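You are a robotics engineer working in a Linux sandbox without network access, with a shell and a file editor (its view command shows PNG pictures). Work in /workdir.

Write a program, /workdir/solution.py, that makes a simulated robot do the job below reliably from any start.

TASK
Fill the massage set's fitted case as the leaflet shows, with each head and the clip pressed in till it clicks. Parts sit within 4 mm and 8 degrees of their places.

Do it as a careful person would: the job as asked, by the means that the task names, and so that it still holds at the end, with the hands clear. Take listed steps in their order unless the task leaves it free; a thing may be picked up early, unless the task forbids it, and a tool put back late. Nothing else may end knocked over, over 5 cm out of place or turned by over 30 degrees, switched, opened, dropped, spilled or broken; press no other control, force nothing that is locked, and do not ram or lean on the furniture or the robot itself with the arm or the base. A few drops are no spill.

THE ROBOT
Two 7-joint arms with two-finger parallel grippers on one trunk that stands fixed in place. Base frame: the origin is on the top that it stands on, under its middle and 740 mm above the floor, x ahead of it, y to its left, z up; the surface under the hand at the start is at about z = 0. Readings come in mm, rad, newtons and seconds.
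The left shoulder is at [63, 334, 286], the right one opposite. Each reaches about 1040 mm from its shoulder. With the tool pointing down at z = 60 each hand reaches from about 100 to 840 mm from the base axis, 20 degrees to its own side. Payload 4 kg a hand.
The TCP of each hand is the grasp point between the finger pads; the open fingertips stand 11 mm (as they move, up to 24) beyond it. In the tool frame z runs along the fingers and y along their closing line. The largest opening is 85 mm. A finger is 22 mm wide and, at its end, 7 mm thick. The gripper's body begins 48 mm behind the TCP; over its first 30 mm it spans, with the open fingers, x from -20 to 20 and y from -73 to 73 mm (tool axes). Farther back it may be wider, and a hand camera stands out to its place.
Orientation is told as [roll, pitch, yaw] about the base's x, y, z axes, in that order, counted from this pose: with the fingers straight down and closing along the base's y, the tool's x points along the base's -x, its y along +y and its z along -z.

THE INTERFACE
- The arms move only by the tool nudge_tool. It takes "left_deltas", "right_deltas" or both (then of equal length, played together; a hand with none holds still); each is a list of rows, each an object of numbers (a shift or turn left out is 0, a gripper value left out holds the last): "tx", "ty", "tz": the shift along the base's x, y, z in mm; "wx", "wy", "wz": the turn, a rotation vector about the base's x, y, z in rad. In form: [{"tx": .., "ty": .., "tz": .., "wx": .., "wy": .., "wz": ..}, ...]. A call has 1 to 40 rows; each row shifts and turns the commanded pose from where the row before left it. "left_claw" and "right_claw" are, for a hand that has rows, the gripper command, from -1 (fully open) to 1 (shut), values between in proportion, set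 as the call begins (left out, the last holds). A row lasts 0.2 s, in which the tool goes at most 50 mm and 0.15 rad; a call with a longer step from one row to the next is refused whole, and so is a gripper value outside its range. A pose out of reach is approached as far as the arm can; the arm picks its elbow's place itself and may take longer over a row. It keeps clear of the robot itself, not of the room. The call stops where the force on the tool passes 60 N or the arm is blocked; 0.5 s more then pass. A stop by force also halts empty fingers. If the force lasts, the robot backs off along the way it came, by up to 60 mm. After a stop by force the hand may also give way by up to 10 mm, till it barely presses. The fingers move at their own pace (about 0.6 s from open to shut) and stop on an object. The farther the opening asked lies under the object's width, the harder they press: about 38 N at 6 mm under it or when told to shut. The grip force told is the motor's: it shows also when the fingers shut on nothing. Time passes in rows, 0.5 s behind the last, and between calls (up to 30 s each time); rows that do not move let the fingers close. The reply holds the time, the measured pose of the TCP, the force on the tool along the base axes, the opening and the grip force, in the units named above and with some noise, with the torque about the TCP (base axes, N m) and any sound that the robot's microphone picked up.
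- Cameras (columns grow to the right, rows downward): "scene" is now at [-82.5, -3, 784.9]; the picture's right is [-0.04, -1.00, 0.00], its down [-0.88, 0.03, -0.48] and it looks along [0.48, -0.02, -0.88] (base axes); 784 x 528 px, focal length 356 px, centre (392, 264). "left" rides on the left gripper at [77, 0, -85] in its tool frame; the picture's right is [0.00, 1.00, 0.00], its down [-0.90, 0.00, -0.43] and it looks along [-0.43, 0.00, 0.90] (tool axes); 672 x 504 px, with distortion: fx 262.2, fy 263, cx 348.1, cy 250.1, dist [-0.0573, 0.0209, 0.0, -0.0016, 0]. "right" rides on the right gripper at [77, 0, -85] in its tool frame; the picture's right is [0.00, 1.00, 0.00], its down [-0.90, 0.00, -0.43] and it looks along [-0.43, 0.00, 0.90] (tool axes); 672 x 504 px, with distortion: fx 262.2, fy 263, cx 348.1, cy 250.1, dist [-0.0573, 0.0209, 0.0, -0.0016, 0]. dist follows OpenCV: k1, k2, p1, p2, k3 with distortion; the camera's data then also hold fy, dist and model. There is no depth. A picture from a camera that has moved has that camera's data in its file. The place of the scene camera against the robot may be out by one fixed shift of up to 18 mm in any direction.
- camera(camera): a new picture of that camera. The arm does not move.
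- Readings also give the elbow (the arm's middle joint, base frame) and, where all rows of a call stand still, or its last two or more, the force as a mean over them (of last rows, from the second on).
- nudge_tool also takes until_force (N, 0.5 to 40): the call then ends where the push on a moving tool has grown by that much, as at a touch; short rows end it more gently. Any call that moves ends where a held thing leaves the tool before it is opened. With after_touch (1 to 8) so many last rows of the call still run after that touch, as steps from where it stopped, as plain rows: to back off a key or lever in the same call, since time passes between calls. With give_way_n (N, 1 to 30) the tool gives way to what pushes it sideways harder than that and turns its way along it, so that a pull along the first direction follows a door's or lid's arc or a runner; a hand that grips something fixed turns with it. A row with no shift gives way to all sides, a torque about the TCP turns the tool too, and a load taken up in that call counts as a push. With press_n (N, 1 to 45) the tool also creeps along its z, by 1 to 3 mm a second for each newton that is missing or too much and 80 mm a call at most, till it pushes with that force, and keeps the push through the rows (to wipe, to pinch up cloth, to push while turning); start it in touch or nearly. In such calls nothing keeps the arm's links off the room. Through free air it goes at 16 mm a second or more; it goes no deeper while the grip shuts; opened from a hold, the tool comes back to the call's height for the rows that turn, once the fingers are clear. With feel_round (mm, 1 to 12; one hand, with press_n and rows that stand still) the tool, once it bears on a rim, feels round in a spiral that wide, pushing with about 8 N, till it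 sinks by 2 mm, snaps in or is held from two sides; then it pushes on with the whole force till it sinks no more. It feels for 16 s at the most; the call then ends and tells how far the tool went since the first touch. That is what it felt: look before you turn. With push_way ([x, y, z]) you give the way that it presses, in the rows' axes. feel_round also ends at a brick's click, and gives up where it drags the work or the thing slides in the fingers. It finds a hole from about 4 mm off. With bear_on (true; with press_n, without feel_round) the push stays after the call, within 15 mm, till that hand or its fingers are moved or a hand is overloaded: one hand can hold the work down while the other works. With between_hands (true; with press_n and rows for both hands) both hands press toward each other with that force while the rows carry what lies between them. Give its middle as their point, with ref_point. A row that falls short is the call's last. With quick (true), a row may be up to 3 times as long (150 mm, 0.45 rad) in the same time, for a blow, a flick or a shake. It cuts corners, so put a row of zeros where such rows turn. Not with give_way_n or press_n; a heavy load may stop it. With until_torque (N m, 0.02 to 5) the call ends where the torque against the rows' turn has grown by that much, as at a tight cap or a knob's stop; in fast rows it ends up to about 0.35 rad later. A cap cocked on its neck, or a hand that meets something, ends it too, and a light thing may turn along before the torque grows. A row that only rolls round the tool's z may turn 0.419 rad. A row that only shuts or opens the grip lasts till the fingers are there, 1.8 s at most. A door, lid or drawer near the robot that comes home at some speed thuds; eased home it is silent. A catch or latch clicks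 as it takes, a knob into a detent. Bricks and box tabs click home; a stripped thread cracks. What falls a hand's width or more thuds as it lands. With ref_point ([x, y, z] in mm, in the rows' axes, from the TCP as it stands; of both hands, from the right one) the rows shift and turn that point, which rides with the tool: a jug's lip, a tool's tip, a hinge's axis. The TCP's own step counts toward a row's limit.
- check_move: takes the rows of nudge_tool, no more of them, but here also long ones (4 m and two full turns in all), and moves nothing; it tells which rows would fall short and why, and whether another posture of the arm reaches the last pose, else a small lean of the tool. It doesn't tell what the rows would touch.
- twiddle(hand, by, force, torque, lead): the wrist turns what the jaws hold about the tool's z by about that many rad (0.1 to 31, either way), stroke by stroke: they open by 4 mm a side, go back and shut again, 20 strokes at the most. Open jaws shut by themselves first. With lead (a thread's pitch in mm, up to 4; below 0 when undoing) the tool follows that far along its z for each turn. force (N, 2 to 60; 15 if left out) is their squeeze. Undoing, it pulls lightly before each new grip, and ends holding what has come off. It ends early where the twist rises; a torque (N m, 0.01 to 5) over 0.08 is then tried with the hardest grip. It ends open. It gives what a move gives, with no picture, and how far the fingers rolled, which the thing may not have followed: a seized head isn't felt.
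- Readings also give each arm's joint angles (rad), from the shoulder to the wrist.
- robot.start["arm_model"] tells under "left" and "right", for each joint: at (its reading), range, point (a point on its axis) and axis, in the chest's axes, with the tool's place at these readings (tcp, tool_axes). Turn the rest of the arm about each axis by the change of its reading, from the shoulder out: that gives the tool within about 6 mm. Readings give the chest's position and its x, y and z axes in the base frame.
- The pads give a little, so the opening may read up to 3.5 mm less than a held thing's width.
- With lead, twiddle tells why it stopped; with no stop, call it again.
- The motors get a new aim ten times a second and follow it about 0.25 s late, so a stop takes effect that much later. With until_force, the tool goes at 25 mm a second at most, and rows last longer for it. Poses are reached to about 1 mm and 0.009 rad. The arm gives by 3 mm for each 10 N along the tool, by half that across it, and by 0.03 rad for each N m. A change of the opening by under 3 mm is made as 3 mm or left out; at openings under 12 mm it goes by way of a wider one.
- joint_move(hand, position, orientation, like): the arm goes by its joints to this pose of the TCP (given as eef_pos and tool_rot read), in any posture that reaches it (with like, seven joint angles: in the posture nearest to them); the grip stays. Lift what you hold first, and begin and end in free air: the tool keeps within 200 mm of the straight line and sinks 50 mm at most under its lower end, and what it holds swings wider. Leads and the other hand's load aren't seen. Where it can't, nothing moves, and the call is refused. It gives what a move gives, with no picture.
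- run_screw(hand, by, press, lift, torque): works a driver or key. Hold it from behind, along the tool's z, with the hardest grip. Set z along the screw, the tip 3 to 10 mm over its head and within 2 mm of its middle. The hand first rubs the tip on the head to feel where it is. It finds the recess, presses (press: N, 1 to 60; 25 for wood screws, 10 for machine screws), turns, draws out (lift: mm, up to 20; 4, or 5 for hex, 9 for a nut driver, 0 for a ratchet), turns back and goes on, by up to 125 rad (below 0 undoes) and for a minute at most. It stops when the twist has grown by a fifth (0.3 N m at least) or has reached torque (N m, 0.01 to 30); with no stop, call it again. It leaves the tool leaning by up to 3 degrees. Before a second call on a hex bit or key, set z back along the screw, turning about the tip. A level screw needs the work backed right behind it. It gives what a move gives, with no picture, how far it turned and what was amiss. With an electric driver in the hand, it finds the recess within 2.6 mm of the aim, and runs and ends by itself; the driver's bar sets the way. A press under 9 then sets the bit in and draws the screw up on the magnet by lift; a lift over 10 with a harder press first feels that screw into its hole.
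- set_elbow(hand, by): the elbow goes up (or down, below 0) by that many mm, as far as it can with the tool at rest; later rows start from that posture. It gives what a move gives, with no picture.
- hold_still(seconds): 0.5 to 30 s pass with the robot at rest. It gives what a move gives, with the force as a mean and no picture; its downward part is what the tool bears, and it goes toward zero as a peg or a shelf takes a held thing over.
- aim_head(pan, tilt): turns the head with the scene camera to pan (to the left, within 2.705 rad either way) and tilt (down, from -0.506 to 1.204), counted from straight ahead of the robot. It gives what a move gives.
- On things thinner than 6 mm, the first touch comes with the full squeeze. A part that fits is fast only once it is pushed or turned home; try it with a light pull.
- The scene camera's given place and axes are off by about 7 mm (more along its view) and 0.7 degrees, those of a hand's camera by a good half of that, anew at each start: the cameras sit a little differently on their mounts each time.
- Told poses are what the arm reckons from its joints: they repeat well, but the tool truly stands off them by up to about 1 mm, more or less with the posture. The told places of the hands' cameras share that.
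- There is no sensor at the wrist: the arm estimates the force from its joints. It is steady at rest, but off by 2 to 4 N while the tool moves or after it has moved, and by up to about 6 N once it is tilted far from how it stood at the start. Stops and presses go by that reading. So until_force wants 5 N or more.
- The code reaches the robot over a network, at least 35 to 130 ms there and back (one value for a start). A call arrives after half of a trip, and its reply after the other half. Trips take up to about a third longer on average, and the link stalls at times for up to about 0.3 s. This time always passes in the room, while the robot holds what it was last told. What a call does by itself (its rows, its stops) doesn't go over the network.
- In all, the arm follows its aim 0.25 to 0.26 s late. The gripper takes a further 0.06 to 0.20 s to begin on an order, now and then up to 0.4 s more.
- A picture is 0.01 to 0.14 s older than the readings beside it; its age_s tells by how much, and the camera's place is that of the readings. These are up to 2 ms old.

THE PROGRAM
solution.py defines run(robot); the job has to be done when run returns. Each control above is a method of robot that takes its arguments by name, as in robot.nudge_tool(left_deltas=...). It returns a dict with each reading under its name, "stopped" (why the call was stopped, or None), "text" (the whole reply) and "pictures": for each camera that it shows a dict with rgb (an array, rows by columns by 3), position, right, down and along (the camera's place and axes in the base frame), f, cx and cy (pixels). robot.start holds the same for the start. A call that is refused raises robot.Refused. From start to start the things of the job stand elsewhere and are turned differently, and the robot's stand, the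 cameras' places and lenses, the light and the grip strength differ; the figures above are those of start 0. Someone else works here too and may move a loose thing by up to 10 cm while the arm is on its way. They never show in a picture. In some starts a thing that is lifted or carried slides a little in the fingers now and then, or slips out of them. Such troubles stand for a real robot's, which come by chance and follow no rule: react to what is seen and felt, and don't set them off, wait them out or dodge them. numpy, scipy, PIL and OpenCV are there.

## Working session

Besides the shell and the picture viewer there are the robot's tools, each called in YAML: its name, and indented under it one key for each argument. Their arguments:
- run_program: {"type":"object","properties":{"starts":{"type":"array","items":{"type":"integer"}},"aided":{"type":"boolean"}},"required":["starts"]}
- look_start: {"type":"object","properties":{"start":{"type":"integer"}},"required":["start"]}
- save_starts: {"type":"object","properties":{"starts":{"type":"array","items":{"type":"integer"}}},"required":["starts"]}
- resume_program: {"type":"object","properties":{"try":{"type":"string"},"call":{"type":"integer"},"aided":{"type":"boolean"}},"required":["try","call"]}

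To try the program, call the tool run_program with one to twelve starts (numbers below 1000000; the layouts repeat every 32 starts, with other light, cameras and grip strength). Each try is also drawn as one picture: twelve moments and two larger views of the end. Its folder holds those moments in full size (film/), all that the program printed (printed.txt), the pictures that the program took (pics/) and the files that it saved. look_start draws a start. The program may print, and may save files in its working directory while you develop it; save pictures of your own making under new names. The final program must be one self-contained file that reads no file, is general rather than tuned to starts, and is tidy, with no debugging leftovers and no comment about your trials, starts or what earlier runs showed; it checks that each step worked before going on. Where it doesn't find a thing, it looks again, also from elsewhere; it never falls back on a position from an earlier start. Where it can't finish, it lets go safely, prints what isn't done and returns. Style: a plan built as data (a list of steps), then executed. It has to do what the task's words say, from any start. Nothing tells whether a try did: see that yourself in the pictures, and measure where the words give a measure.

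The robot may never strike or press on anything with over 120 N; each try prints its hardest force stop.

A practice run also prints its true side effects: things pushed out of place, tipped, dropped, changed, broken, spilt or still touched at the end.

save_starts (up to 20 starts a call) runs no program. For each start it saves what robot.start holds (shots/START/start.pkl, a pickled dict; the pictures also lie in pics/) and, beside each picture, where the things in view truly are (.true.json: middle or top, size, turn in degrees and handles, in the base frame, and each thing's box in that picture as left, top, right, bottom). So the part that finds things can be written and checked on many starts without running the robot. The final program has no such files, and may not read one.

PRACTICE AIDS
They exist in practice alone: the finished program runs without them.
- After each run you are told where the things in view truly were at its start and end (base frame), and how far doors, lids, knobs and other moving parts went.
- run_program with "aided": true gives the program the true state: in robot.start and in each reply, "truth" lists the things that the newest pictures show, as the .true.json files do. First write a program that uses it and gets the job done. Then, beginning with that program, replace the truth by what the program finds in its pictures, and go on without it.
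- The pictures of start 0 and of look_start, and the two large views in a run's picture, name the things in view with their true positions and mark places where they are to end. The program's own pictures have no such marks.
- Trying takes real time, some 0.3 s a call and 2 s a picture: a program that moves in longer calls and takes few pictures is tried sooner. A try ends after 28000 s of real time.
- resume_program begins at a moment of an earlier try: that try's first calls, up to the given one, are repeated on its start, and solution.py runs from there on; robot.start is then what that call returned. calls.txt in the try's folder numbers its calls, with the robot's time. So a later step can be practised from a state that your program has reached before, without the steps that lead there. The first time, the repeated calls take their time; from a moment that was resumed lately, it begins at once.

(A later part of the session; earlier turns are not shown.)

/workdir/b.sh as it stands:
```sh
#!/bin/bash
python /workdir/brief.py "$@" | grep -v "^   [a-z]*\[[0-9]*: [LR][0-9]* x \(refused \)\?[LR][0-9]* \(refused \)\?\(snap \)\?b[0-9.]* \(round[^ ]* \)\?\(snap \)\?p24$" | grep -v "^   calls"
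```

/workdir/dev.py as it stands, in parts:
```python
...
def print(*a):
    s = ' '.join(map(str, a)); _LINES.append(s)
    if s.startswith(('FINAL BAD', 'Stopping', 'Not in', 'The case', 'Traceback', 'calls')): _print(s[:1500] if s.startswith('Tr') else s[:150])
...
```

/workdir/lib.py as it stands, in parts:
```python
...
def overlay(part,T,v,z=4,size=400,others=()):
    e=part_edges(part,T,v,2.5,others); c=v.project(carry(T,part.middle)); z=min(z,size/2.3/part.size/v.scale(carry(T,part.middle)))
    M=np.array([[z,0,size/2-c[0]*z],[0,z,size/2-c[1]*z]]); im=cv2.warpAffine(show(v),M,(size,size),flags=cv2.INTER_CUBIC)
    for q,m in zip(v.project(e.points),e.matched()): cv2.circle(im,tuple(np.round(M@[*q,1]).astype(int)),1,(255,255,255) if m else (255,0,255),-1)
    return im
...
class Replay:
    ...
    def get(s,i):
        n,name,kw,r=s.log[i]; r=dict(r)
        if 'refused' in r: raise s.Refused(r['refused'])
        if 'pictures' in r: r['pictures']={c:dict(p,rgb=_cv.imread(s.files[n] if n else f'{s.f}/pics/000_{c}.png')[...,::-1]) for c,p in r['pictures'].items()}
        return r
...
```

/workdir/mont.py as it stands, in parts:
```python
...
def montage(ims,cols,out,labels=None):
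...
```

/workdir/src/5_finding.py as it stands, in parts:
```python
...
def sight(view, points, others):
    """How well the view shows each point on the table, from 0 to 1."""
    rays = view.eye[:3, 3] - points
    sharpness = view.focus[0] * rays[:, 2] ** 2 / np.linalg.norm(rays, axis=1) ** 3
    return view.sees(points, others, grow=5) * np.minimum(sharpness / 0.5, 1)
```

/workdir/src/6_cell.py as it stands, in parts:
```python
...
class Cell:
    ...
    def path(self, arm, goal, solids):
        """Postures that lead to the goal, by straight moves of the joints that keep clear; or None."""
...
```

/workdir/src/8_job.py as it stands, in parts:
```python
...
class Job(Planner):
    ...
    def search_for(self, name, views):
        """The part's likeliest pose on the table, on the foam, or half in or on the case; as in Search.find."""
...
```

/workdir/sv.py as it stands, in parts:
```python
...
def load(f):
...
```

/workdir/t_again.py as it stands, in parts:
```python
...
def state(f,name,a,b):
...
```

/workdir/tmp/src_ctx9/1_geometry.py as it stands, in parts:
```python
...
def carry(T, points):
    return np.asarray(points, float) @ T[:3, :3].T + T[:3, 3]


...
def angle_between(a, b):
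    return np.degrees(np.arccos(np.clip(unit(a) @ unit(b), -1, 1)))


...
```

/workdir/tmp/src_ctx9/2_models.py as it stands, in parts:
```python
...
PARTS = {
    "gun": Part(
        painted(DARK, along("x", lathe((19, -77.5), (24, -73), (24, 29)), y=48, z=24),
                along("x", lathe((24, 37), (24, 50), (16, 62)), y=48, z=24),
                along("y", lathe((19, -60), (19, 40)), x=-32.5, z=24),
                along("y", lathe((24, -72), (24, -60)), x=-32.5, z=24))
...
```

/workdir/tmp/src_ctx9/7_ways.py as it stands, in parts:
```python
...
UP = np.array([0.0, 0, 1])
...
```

run_program:
  starts: [118,122,128,129,130,131]
  aided: true

```text
start 118: the program ran to its end; ended at 938 s after 497 calls; force stops 0; side effects: none; picture: runs/038_start118/film.png
truly, at the start (base frame, mm): fitted case middle [303.0, 125.0, 15.0], turned 77.0 degrees; display massage gun middle [231.0, 500.0, 24.0], turned -97.0 degrees; battery pack middle [583.0, 559.0, 18.0], turned 2.0 degrees; charger middle [180.0, -243.0, 32.0], turned -2.0 degrees; oil bottle middle [346.0, -133.0, 38.0], turned 25.0 degrees; ball head middle [661.0, -273.0, 16.0], turned -93.0 degrees; flat head middle [332.0, -255.0, 15.0], turned -74.0 degrees; bullet head middle [237.0, -318.0, 12.0], turned 67.0 degrees; fork head middle [435.0, -178.0, 10.0], turned -1.0 degrees; cushion head middle [468.0, -381.0, 18.0], turned 106.0 degrees; wedge head middle [82.0, -61.0, 11.0], turned -80.0 degrees; dome head middle [507.0, -118.0, 14.0], turned -89.0 degrees; holding clip middle [511.0, 439.0, 10.0], turned 163.0 degrees; leaflet middle [629.0, 151.0, 133.0], turned -93.0 degrees; bulb cage middle [365.0, -425.0, 38.0], turned -90.0 degrees; pink shade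 middle [265.0, -425.0, 9.0], turned -90.0 degrees
truly, at the end (base frame, mm): fitted case middle [303.0, 125.0, 15.0], turned 77.0 degrees; display massage gun middle [312.0, 41.0, 36.0], turned 76.0 degrees; battery pack middle [360.0, 154.0, 30.0], turned -103.0 degrees; charger middle [408.0, 229.0, 44.0], turned 77.0 degrees; oil bottle middle [338.0, 246.0, 50.0], turned 2.0 degrees; ball head middle [188.0, -5.0, 45.0], turned 75.0 degrees; flat head middle [200.0, 45.0, 38.0], turned 171.0 degrees; bullet head middle [211.0, 95.0, 46.0], turned 167.0 degrees; fork head middle [223.0, 144.0, 45.0], turned 77.0 degrees; cushion head middle [235.0, 194.0, 41.0], turned 167.0 degrees; wedge head middle [246.0, 244.0, 45.0], turned 76.0 degrees; dome head middle [258.0, 293.0, 38.0], turned 167.0 degrees; holding clip middle [321.0, 6.0, 39.0], turned 77.0 degrees; leaflet middle [629.0, 151.0, 133.0], turned -93.0 degrees
The case is filled.
calls 497 clock 937.2 real 703 cpu 106

start 122: the program ran to its end; ended at 876 s after 487 calls; force stops 0; side effects: none; picture: runs/038_start122/film.png
truly, at the start (base frame, mm): fitted case middle [347.0, 10.0, 15.0], turned -92.0 degrees; display massage gun middle [575.0, 297.0, 24.0], turned 92.0 degrees; battery pack middle [435.0, 354.0, 18.0], turned 6.0 degrees; charger middle [544.0, -290.0, 32.0], turned -25.0 degrees; oil bottle middle [385.0, -314.0, 38.0], turned 99.0 degrees; ball head middle [207.0, -468.0, 16.0], turned -116.0 degrees; flat head middle [479.0, -443.0, 15.0], turned -20.0 degrees; bullet head middle [315.0, -494.0, 12.0], turned -172.0 degrees; fork head middle [364.0, -412.0, 10.0], turned -8.0 degrees; cushion head middle [456.0, -560.0, 18.0], turned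 -68.0 degrees; wedge head middle [173.0, 15.0, 11.0], turned 111.0 degrees; dome head middle [334.0, -315.0, 14.0], turned -86.0 degrees; holding clip middle [337.0, 327.0, 10.0], turned 144.0 degrees; leaflet middle [643.0, -19.0, 133.0], turned -89.0 degrees; bulb cage middle [365.0, -575.0, 38.0], turned -90.0 degrees; bulb cage middle [365.0, -665.0, 38.0], turned -90.0 degrees
truly, at the end (base frame, mm): fitted case middle [347.0, 10.0, 15.0], turned -92.0 degrees; display massage gun middle [323.0, 90.0, 36.0], turned -92.0 degrees; battery pack middle [298.0, -30.0, 30.0], turned -92.0 degrees; charger middle [264.0, -112.0, 44.0], turned 89.0 degrees; oil bottle middle [337.0, -115.0, 50.0], turned 164.0 degrees; ball head middle [433.0, 161.0, 45.0], turned -88.0 degrees; flat head middle [432.0, 110.0, 38.0], turned -179.0 degrees; bullet head middle [430.0, 58.0, 46.0], turned 177.0 degrees; fork head middle [429.0, 8.0, 45.0], turned 88.0 degrees; cushion head middle [427.0, -43.0, 41.0], turned 179.0 degrees; wedge head middle [426.0, -94.0, 45.0], turned 88.0 degrees; dome head middle [424.0, -145.0, 38.0], turned -171.0 degrees; holding clip middle [305.0, 123.0, 39.0], turned 88.0 degrees; bulb cage middle [365.0, -575.0, 38.0], turned -90.0 degrees; leaflet middle [643.0, -19.0, 133.0], turned -89.0 degrees
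The case is filled.
calls 487 clock 875.3 real 645 cpu 94

start 128: the program ran to its end; ended at 904 s after 489 calls; force stops 0; side effects: none; picture: runs/038_start128/film.png
truly, at the start (base frame, mm): fitted case middle [253.0, -145.0, 15.0], turned 1.0 degrees; display massage gun middle [359.0, 132.0, 24.0], turned 154.0 degrees; battery pack middle [428.0, 350.0, 18.0], turned 61.0 degrees; charger middle [513.0, -627.0, 32.0], turned 15.0 degrees; oil bottle middle [435.0, -418.0, 38.0], turned 86.0 degrees; ball head middle [275.0, -430.0, 16.0], turned -76.0 degrees; flat head middle [176.0, -500.0, 15.0], turned 58.0 degrees; bullet head middle [280.0, -329.0, 12.0], turned 60.0 degrees; fork head middle [499.0, -255.0, 10.0], turned 146.0 degrees; cushion head middle [611.0, -424.0, 18.0], turned 84.0 degrees; wedge head middle [463.0, -348.0, 11.0], turned 76.0 degrees; dome head middle [358.0, -320.0, 14.0], turned 77.0 degrees; holding clip middle [207.0, 159.0, 10.0], turned 92.0 degrees; leaflet middle [629.0, -140.0, 133.0], turned -93.0 degrees; bulb cage middle [365.0, -675.0, 38.0], turned -90.0 degrees; pink shade middle [265.0, -675.0, 9.0], turned -90.0 degrees
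truly, at the end (base frame, mm): fitted case middle [253.0, -145.0, 15.0], turned 0.0 degrees; display massage gun middle [173.0, -174.0, 36.0], turned 1.0 degrees; battery pack middle [295.0, -195.0, 30.0], turned 1.0 degrees; charger middle [380.0, -223.0, 44.0], turned 0.0 degrees; oil bottle middle [378.0, -151.0, 50.0], turned 141.0 degrees; ball head middle [100.0, -65.0, 45.0], turned 45.0 degrees; flat head middle [150.0, -64.0, 38.0], turned -89.0 degrees; bullet head middle [202.0, -64.0, 46.0], turned 102.0 degrees; fork head middle [252.0, -63.0, 45.0], turned 1.0 degrees; cushion head middle [303.0, -63.0, 41.0], turned -179.0 degrees; wedge head middle [354.0, -62.0, 45.0], turned 0.0 degrees; dome head middle [405.0, -62.0, 38.0], turned 103.0 degrees; holding clip middle [142.0, -191.0, 39.0], turned 1.0 degrees; leaflet middle [629.0, -140.0, 133.0], turned -93.0 degrees
The case is filled.
calls 489 clock 904.1 real 664 cpu 95

start 129: the program ran to its end; ended at 857 s after 471 calls; force stops 0; side effects: none; picture: runs/038_start129/film.png
truly, at the start (base frame, mm): fitted case middle [370.0, 70.0, 15.0], turned -90.0 degrees; display massage gun middle [566.0, 426.0, 24.0], turned 125.0 degrees; battery pack middle [346.0, 408.0, 18.0], turned 177.0 degrees; charger middle [195.0, -405.0, 32.0], turned -170.0 degrees; oil bottle middle [587.0, -310.0, 38.0], turned -146.0 degrees; ball head middle [427.0, -271.0, 16.0], turned -74.0 degrees; flat head middle [286.0, -221.0, 15.0], turned -42.0 degrees; bullet head middle [463.0, -180.0, 12.0], turned -36.0 degrees; fork head middle [323.0, -397.0, 10.0], turned -124.0 degrees; cushion head middle [500.0, -351.0, 18.0], turned -54.0 degrees; wedge head middle [98.0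, -146.0, 11.0], turned 48.0 degrees; dome head middle [156.0, -4.0, 14.0], turned -116.0 degrees; holding clip middle [115.0, 160.0, 10.0], turned -109.0 degrees; bulb cage middle [365.0, -475.0, 38.0], turned -90.0 degrees; bulb cage middle [465.0, -620.0, 38.0], turned -90.0 degrees; bulb cage middle [365.0, -565.0, 38.0], turned -90.0 degrees
truly, at the end (base frame, mm): fitted case middle [370.0, 70.0, 15.0], turned -90.0 degrees; display massage gun middle [341.0, 150.0, 36.0], turned -91.0 degrees; battery pack middle [321.0, 29.0, 30.0], turned 90.0 degrees; charger middle [291.0, -56.0, 44.0], turned -90.0 degrees; oil bottle middle [366.0, -55.0, 50.0], turned -137.0 degrees; ball head middle [452.0, 223.0, 45.0], turned -91.0 degrees; flat head middle [452.0, 172.0, 38.0], turned -146.0 degrees; bullet head middle [452.0, 121.0, 46.0], turned -177.0 degrees; fork head middle [452.0, 70.0, 45.0], turned 90.0 degrees; cushion head middle [452.0, 19.0, 41.0], turned 180.0 degrees; wedge head middle [452.0, -32.0, 45.0], turned 90.0 degrees; dome head middle [452.0, -83.0, 38.0], turned 179.0 degrees; holding clip middle [325.0, 182.0, 39.0], turned 90.0 degrees; leaflet middle [649.0, 18.0, 133.0], turned -90.0 degrees
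The case is filled.
calls 471 clock 856.5 real 634 cpu 93

start 130: the program ran to its end; ended at 886 s after 377 calls; force stops 0; side effects: none; picture: runs/038_start130/film.png
truly, at the start (base frame, mm): fitted case middle [346.0, 140.0, 15.0], turned -90.0 degrees; display massage gun middle [236.0, 477.0, 24.0], turned 166.0 degrees; battery pack middle [394.0, 444.0, 18.0], turned 85.0 degrees; charger middle [348.0, -231.0, 32.0], turned 161.0 degrees; oil bottle middle [170.0, -349.0, 38.0], turned -13.0 degrees; ball head middle [403.0, -348.0, 16.0], turned -118.0 degrees; flat head middle [123.0, -76.0, 15.0], turned -53.0 degrees; bullet head middle [548.0, -201.0, 12.0], turned -7.0 degrees; fork head middle [453.0, -199.0, 10.0], turned -147.0 degrees; cushion head middle [52.0, -125.0, 18.0], turned 98.0 degrees; wedge head middle [186.0, -203.0, 11.0], turned 122.0 degrees; dome head middle [156.0, 8.0, 14.0], turned -110.0 degrees; holding clip middle [32.0, 187.0, 10.0], turned 161.0 degrees; leaflet middle [581.0, 78.0, 133.0], turned -92.0 degrees; bulb cage middle [315.0, -425.0, 38.0], turned -90.0 degrees; bulb cage middle [315.0, -515.0, 38.0], turned -90.0 degrees
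truly, at the end (base frame, mm): fitted case middle [346.0, 140.0, 15.0], turned -90.0 degrees; display massage gun middle [319.0, 221.0, 36.0], turned -90.0 degrees; battery pack middle [394.0, 444.0, 18.0], turned 85.0 degrees; charger middle [348.0, -231.0, 32.0], turned 161.0 degrees; oil bottle middle [170.0, -349.0, 38.0], turned -13.0 degrees; ball head middle [403.0, -348.0, 16.0], turned -118.0 degrees; flat head middle [123.0, -76.0, 15.0], turned -53.0 degrees; bullet head middle [548.0, -201.0, 12.0], turned -7.0 degrees; fork head middle [453.0, -199.0, 10.0], turned -147.0 degrees; cushion head middle [52.0, -125.0, 18.0], turned 98.0 degrees; wedge head middle [186.0, -203.0, 11.0], turned 122.0 degrees; dome head middle [156.0, 8.0, 14.0], turned -110.0 degrees; holding clip middle [277.0, 254.0, 52.0], turned 90.0 degrees; leaflet middle [581.0, 78.0, 133.0], turned -92.0 degrees
Stopping: the clip did not go in.
Not in the case: clip, ball, flat, bullet, fork, cushion, wedge, dome, battery, charger, bottle.
FINAL BAD ['clip', 'ball', 'flat', 'bullet', 'fork', 'cushion', 'wedge', 'dome', 'battery', 'charger', 'bottle'] gun 1.0/0/0 clip 27.4/51/0 ball 642.1
calls 377 clock 885.2 real 718 cpu 237

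start 131: the program ran to its end; ended at 858 s after 464 calls; force stops 0; side effects: none; picture: runs/038_start131/film.png
truly, at the start (base frame, mm): fitted case middle [382.0, 188.0, 15.0], turned -95.0 degrees; display massage gun middle [239.0, 510.0, 24.0], turned 30.0 degrees; battery pack middle [487.0, 612.0, 18.0], turned -55.0 degrees; charger middle [103.0, -249.0, 32.0], turned 73.0 degrees; oil bottle middle [308.0, -198.0, 38.0], turned -51.0 degrees; ball head middle [299.0, -77.0, 16.0], turned 140.0 degrees; flat head middle [212.0, 173.0, 15.0], turned 83.0 degrees; bullet head middle [205.0, -239.0, 12.0], turned 20.0 degrees; fork head middle [475.0, -158.0, 10.0], turned -114.0 degrees; cushion head middle [577.0, -177.0, 18.0], turned -7.0 degrees; wedge head middle [612.0, -255.0, 11.0], turned 151.0 degrees; dome head middle [324.0, -269.0, 14.0], turned -160.0 degrees; holding clip middle [425.0, 435.0, 10.0], turned -6.0 degrees; leaflet middle [640.0, 173.0, 133.0], turned -92.0 degrees; bulb cage middle [365.0, -375.0, 38.0], turned -90.0 degrees
truly, at the end (base frame, mm): fitted case middle [382.0, 188.0, 15.0], turned -95.0 degrees; display massage gun middle [361.0, 269.0, 36.0], turned -94.0 degrees; battery pack middle [329.0, 151.0, 30.0], turned -95.0 degrees; charger middle [292.0, 71.0, 44.0], turned -95.0 degrees; oil bottle middle [365.0, 63.0, 50.0], turned -56.0 degrees; ball head middle [476.0, 334.0, 45.0], turned -97.0 degrees; flat head middle [472.0, 282.0, 38.0], turned 169.0 degrees; bullet head middle [468.0, 232.0, 46.0], turned 176.0 degrees; fork head middle [463.0, 181.0, 45.0], turned 86.0 degrees; cushion head middle [459.0, 130.0, 41.0], turned 175.0 degrees; wedge head middle [455.0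, 79.0, 45.0], turned 86.0 degrees; dome head middle [451.0, 29.0, 38.0], turned -95.0 degrees; holding clip middle [346.0, 303.0, 39.0], turned 85.0 degrees; bulb cage middle [365.0, -375.0, 38.0], turned -90.0 degrees; leaflet middle [640.0, 173.0, 133.0], turned -92.0 degrees; bulb cage middle [365.0, -465.0, 38.0], turned -90.0 degrees
The case is filled.
calls 464 clock 857.5 real 671 cpu 90
```

```bash
cd /workdir; ./b.sh 038 | cut -c1-220; sed -n '/===== clip/,$p' runs/038_start130/dbg.txt | cut -c1-230 | head -90
```

```text
038_start118 stock []
   gun[36: L8 touch <the gun is not where it was> FIND[44 found [ 1.5  0.3 -1. ] tilt0 z0.0 L0 L1 b11.9 Rt h-0.4 Rt h-0.4 Rt h-0.3
   flat[169: L1 x slip? [-2.4 0.3 3.4 0. 25.8 0.6] err [-0.2 -0.7 -0.5] tilt 65/65 x R1 b17.8 snap p24
   FINAL OK worst 2.1 unseen 0
038_start122 stock []
   fork[223: R0 <the fork is not where it was> FIND[230 found [-0.8 -0.9 -0.3] tilt94 z-3.0 L8 x R1 b14.0 snap p24
   FINAL OK worst 2.0 unseen 0
038_start128 stock []
   bullet[191: L8 <the bullet is not where it was> FIND[199 found [ 0.  -0.4  0.7] tilt90 z-2.0 L8 x R1 b17.2 snap p24
   FINAL OK worst 2.0 unseen 0
038_start129 stock []
   charger[411: L8 <there is no free way for the left arm> R23 R22 b26.3 round[-1.0,-1.6,-13.4] Rt h0.1
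   FINAL OK worst 1.4 unseen 0
038_start130 stock []
   clip[75: R0 x L0 h-14.4 <the clip slipped out of the fingers> FIND[106 found [ 0.3  0.4 -2.6] tilt35 z18.0 L34 touch <the left hand met something on its way to the clip> <the clip can't be taken from where it seems to
   FINAL BAD ['clip', 'ball', 'flat', 'bullet', 'fork', 'cushion', 'wedge', 'dome', 'battery', 'charger', 'bottle'] gun 1.0/0/0 clip 27.4/51/0 ball 642.1/78/0 flat 441.2/78/0 bullet 411.4/90/0 fork 341.7/94/57 cushion 43
038_start131 stock []
   FINAL OK worst 1.8 unseen 0
[75 186s] ===== clip
[75 186s] stroke right clip at [ 63. 163.  27.] lean 0 w 8 cost 4.7
[79 197s]  refit (0.94 n201 0.2/0.2) [-0.7 -1.1 -0. ]
[82 202s]  refit (0.80 n150 1.0/0.2) [-0.4 -0.2 -0. ]
[85 206s] handover [407. -20. 164.] [-55.  37.  17.  69.  69.  69.]
[90 225s]  load 2 (0.66 n209 0.0/0.0) (0.94 n312 1.0/0.4) [-0.2  0.8 -0.2 -0.   0.3  0.3] err [-0.4 -0.2 -0.3] tilt 45/45 gap 7.9
[99 234s]  load 2 (0.88 n329 0.0/0.0) (0.97 n362 0.6/0.4) [-0.1 -0.  -0.1 -0.2 -0.4 -0.1] err [-0.3  0.2  0.1] tilt 45/45 gap 20.0
[99 234s] stroke left clip at [301. 252.  83.] lean 0 w 20 cost 3.7
[101 240s]  load 1 (0.77 n137 0.0/0.0) (0.99 n174 1.0/1.2) [ 0.4  0.3  0.4  0.1 -1.2  0.1] err [ 0.1  0.  -0.5] tilt 1/0 gap 20.0
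   TEXT 104 nudge_tool ['stopped in row 13 (left hand): the held thing left the tool; the commanded pose is now the measured one']
[104 244s]  feel {} miss [-0.27  0.09  0.62] F [-1.  -0.9  0.3] gap 0.0 True bottom 33.7
clip: the clip slipped out of the fingers
[106 246s] FIND AGAIN clip
[161 379s]  found [ 0.3  0.4 -2.6] {'name': 'holding clip', 'centre': [313.0, 252.0, 47.0], 'size': [82.0, 20.0, 54.0], 'yaw': 91.0, 'tilt': 35, 'foot_top_z': [18.0, 76.0]}
[161 379s] stroke left clip at [314. 297.  73.] lean 34 w 20 cost 12.5
[164 400s]  refit (0.67 n64 0.4/0.0) [-0.   0.2 -2.6]
[166 405s]  feel {} miss [ 7.24  0.93 20.21] F [ 1.4 -0.4 -1.4] gap 27.9 True None
[167 405s]  refit (0.64 n91 1.4/3.4) [ 0.3 -0.4 -1.6]
clip: the left hand met something on its way to the clip
clip: the clip can't be taken from where it seems to lie
[169 407s] FIND AGAIN clip
[225 536s]  found [11.3 -0.9 -3.3] {'name': 'holding clip', 'centre': [312.0, 252.0, 46.0], 'size': [82.0, 20.0, 54.0], 'yaw': 90.0, 'tilt': 34, 'foot_top_z': [18.0, 75.0]}
[225 536s] stroke right clip at [323. 251.  87.] lean 0 w 20 cost 7.1
[225 536s] park left
[229 562s]  refit (0.71 n116 0.4/0.0) [11.5 -0.5 -3.3]
[232 567s]  refit (0.59 n134 0.4/0.0) [11.8 -0.8 -3.3]
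clip: the right hand got no proper grip on the clip
[236 574s] stroke right clip at [324. 251.  87.] lean 0 w 20 cost 6.9
[238 584s]  refit (0.74 n117 5.0/0.7) [15.9  3.1 -9.4]
[241 590s]  refit (0.60 n136 3.7/0.1) [15.8  6.8 -9.6]
clip: the right hand got no proper grip on the clip
[245 596s] stroke left clip at [323. 260.  86.] lean 0 w 20 cost 8.2
[245 596s] park right
[248 602s]  refit (0.66 n109 7.5/1.6) [17.3 -1.3 -9.7]
[248 602s] stroke left clip at [320. 253.  86.] lean 0 w 20 cost 7.9
[250 604s]  refit (0.78 n127 2.9/0.4) [17.4 -4.1 -9.8]
[252 609s]  feel {} miss [-1.13  0.84 -0.91] F [-0.2 -0.6  0.9] gap 27.9 False None
[253 609s]  refit (0.61 n139 3.0/0.0) [ 17.5  -7.1 -10. ]
clip: the left hand got no proper grip on the clip
[257 616s] stroke left clip at [320. 247.  86.] lean 0 w 20 cost 8.7
[259 626s]  refit (0.66 n110 8.0/0.5) [ 16.3  -0.3 -10.1]
[259 626s] stroke left clip at [316. 254.  86.] lean 0 w 20 cost 7.3
[261 628s]  refit (0.77 n127 2.0/0.2) [ 16.6   1.6 -10.2]
[264 633s]  refit (0.56 n129 3.4/0.5) [ 16.3   5.1 -10.4]
clip: the left hand got no proper grip on the clip
[268 640s] stroke right clip at [316. 262.  85.] lean 8 w 20 cost 7.5
[268 640s] park left
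[271 647s]  refit (0.82 n128 6.5/0.9) [ 16.3   0.9 -10.4]
[271 647s] stroke right clip at [311. 255.  86.] lean 0 w 20 cost 5.0
[274 651s]  refit (0.76 n122 1.2/0.1) [ 16.4   2.1 -10.6]
[277 656s]  refit (0.62 n139 3.9/0.1) [ 16.7   5.9 -10.7]
clip: the right hand got no proper grip on the clip
[281 664s] stroke right clip at [311. 260.  85.] lean 0 w 20 cost 6.4
[283 674s]  refit (0.65 n105 9.6/0.3) [ 16.7  -1.3 -10.8]
[283 674s] stroke right clip at [306. 252.  85.] lean 0 w 20 cost 3.8
[286 678s]  refit (0.76 n122 3.3/0.1) [ 16.7  -4.6 -10.9]
[289 683s]  refit (0.64 n146 3.1/0.1) [ 16.8  -7.7 -11.1]
clip: the right hand got no proper grip on the clip
[294 690s] stroke left clip at [307. 245.  85.] lean 0 w 20 cost 6.2
[295 693s] park right
[298 698s]  refit (0.66 n107 10.3/0.7) [ 16.5   0.7 -11.2]
[298 698s] stroke left clip at [302. 255.  85.] lean 0 w 20 cost 6.1
[300 700s]  refit (0.79 n129 2.1/0.0) [ 16.7   2.7 -11.3]
[303 705s]  refit (0.61 n138 3.4/0.2) [ 16.6   6.1 -11.4]
clip: the left hand got no proper grip on the clip
[307 712s] stroke left clip at [302. 260.  85.] lean 0 w 20 cost 7.8
[309 722s]  refit (0.68 n110 10.0/3.3) [ 17.2  -1.9 -11.5]
[309 722s] stroke left clip at [298. 251.  85.] lean 0 w 20 cost 6.2
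[310 724s]  refit  [ 17.2  -1.9 -11.5]
[312 729s]  refit  [ 17.2  -1.9 -11.5]
clip: the left hand got no proper grip on the clip
[316 736s] stroke right clip at [298. 251.  85.] lean 0 w 20 cost 14.4
[316 736s] park left
[318 749s]  refit  [ 22.2  -2.9 -11.5]
[320 754s]  refit  [ 22.2  -2.9 -11.5]
clip: the right hand got no proper grip on the clip
[324 760s] stroke right clip at [298. 246.  84.] lean 15 w 20 cost 17.2
[326 765s]  refit  [ 22.2   1.1 -11.5]
[328 770s]  refit  [ 20.2   0.1 -11.5]
clip: the right hand got no proper grip on the clip
[332 776s] stroke left clip at [298. 246.  84.] lean 15 w 20 cost 17.7
[333 778s] park right
[335 783s]  refit  [ 22.2  -2.9 -11.5]
[337 788s]  refit  [ 21.2  -2.9 -11.5]
clip: the left hand got no proper grip on the clip
[341 794s] stroke right clip at [298. 246.  84.] lean 15 w 20 cost 18.0
[341 794s] park left
[343 807s]  refit  [ 21.2  -2.9 -11.5]
[345 812s]  refit  [ 21.2  -2.9 -11.5]
clip: the right hand got no proper grip on the clip
```

View /workdir/runs/038_start130/film.png

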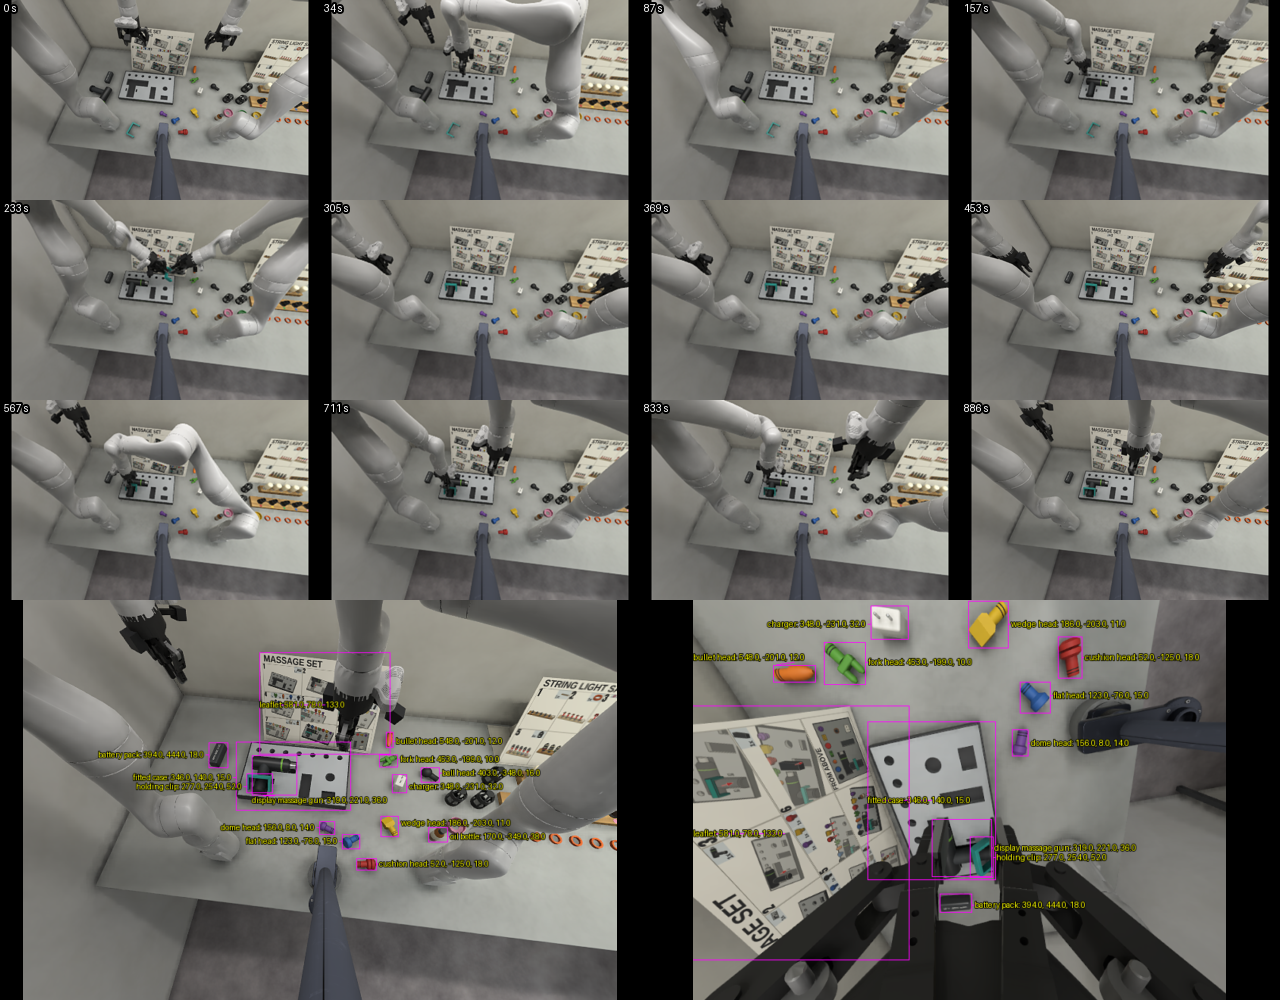

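```bash
cd /workdir; cat drops.py; cat > tmp/g1.py <<'E'
import pickle
L=pickle.load(open('/workdir/runs/038_start130/log.pkl','rb'))
for n,a,k,r in L:
    if 225<n<300 and any(k.get(s+'_claw',0)==1 for s in('left','right')):
        s='left' if 'left_claw' in k else 'right'; print(n,s,r[s+'_finger_gap'],r[s+'_eef_pos'])
    for t in r.get('truth') or []:
        if t['name']=='holding clip' and n in (107,164,167,229,238,248,259,271,283,298,309): print('   ',n,t['centre'],t['tilt'],t['foot_top_z'])
E
python tmp/g1.py; cat > tmp/g2.py <<'E'
import sys; sys.path.insert(0,'/workdir')
from t_again import *
j,V,t=state('038_start130','clip',107,161); p=PARTS['clip']
for b in (115,125,140,161):
    W=[v for v in V if v.n<=b]; w,T=j.search_for('clip',W); print(b,len(W),round(w,2),carry(T,p.middle),angle_between(T[:3,2],UP)); 
    if b==115: T0=T
m=carry(T,p.middle); B=sorted(V,key=lambda v:-sight(v,m[None],())[0])[:5]
montage([overlay(p,Q,v,size=340) for Q in (T0,T) for v in B],5,'tmp/a.png')
E
python tmp/g2.py
```

```text
# ======================================================================== forced drops (practice only)
_adv, _co = Job.advance, Job.carry_out
def _advance(self, action, name):
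    if not hasattr(self, 'dropped'):
        self.dropped = set(); self.rng = np.random.default_rng(int(abs(self.case[0, 3] * 1000)))
        self.dropped = {n for n in PARTS if self.rng.random() > 0.6}
    arm = next((a for a in self.arms.values() if a.load), None)
    if arm and name not in self.dropped and not self.way_out:
        self.dropped.add(name)
        for _ in range(20):
            p = carry(self.case, (self.rng.uniform(-200, 200), self.rng.uniform(-125, 125), 155))
            T = pose(p, arm.tool[:3, :3])
            found = list(self.vantages(arm, [T]))
            if found:
                self.travel(arm, found[0][1])
                self.set_fingers(arm, OPEN); self.set_fingers(arm, 0); self.look('scene'); self.look(arm.side)
                t = _tru(name)
                print(f'DROPPED {name} at', carry(inverse(self.case), p)[:2].round(), '->', carry(inverse(self.case), t['centre']).round(), 'tilt', t['tilt'])
                break
    _adv(self, action, name)
def _carry_out(self, action, name):
    try: _co(self, action, name)
    except DeadEnd as e:
        print('DEAD:', e); self.stand_down()
Job.advance, Job.carry_out = _advance, _carry_out
    107 [313.0, 252.0, 47.0] 35 [18.0, 76.0]
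    164 [313.0, 252.0, 47.0] 35 [18.0, 76.0]
    167 [312.0, 252.0, 46.0] 34 [18.0, 75.0]
    229 [312.0, 252.0, 46.0] 34 [18.0, 75.0]
233 right 11.2 [324.3, 252.7, 94.3]
    238 [307.0, 253.0, 52.0] 50 [27.0, 77.0]
242 right 9.9 [323.0, 255.3, 86.3]
    248 [303.0, 254.0, 52.0] 51 [27.0, 77.0]
254 left 9.9 [319.2, 250.7, 85.5]
    259 [300.0, 254.0, 52.0] 51 [27.0, 77.0]
265 left 9.9 [315.7, 255.9, 85.9]
    271 [295.0, 254.0, 52.0] 51 [27.0, 77.0]
278 right 9.9 [310.7, 256.5, 85.8]
    283 [290.0, 253.0, 52.0] 51 [27.0, 77.0]
290 right 9.9 [305.8, 247.5, 85.3]
    298 [286.0, 254.0, 52.0] 51 [27.0, 77.0]
    309 [281.0, 253.0, 52.0] 51 [27.0, 77.0]Traceback (most recent call last):
  File "/workdir/tmp/g2.py", line 5, in <module>
    W=[v for v in V if v.n<=b]; w,T=j.search_for('clip',W); print(b,len(W),round(w,2),carry(T,p.middle),angle_between(T[:3,2],UP));
                                                                                      ~~~~~^^^^^^^^^^^^
  File "solution", line 69, in carry
TypeError: 'NoneType' object is not subscriptable
```

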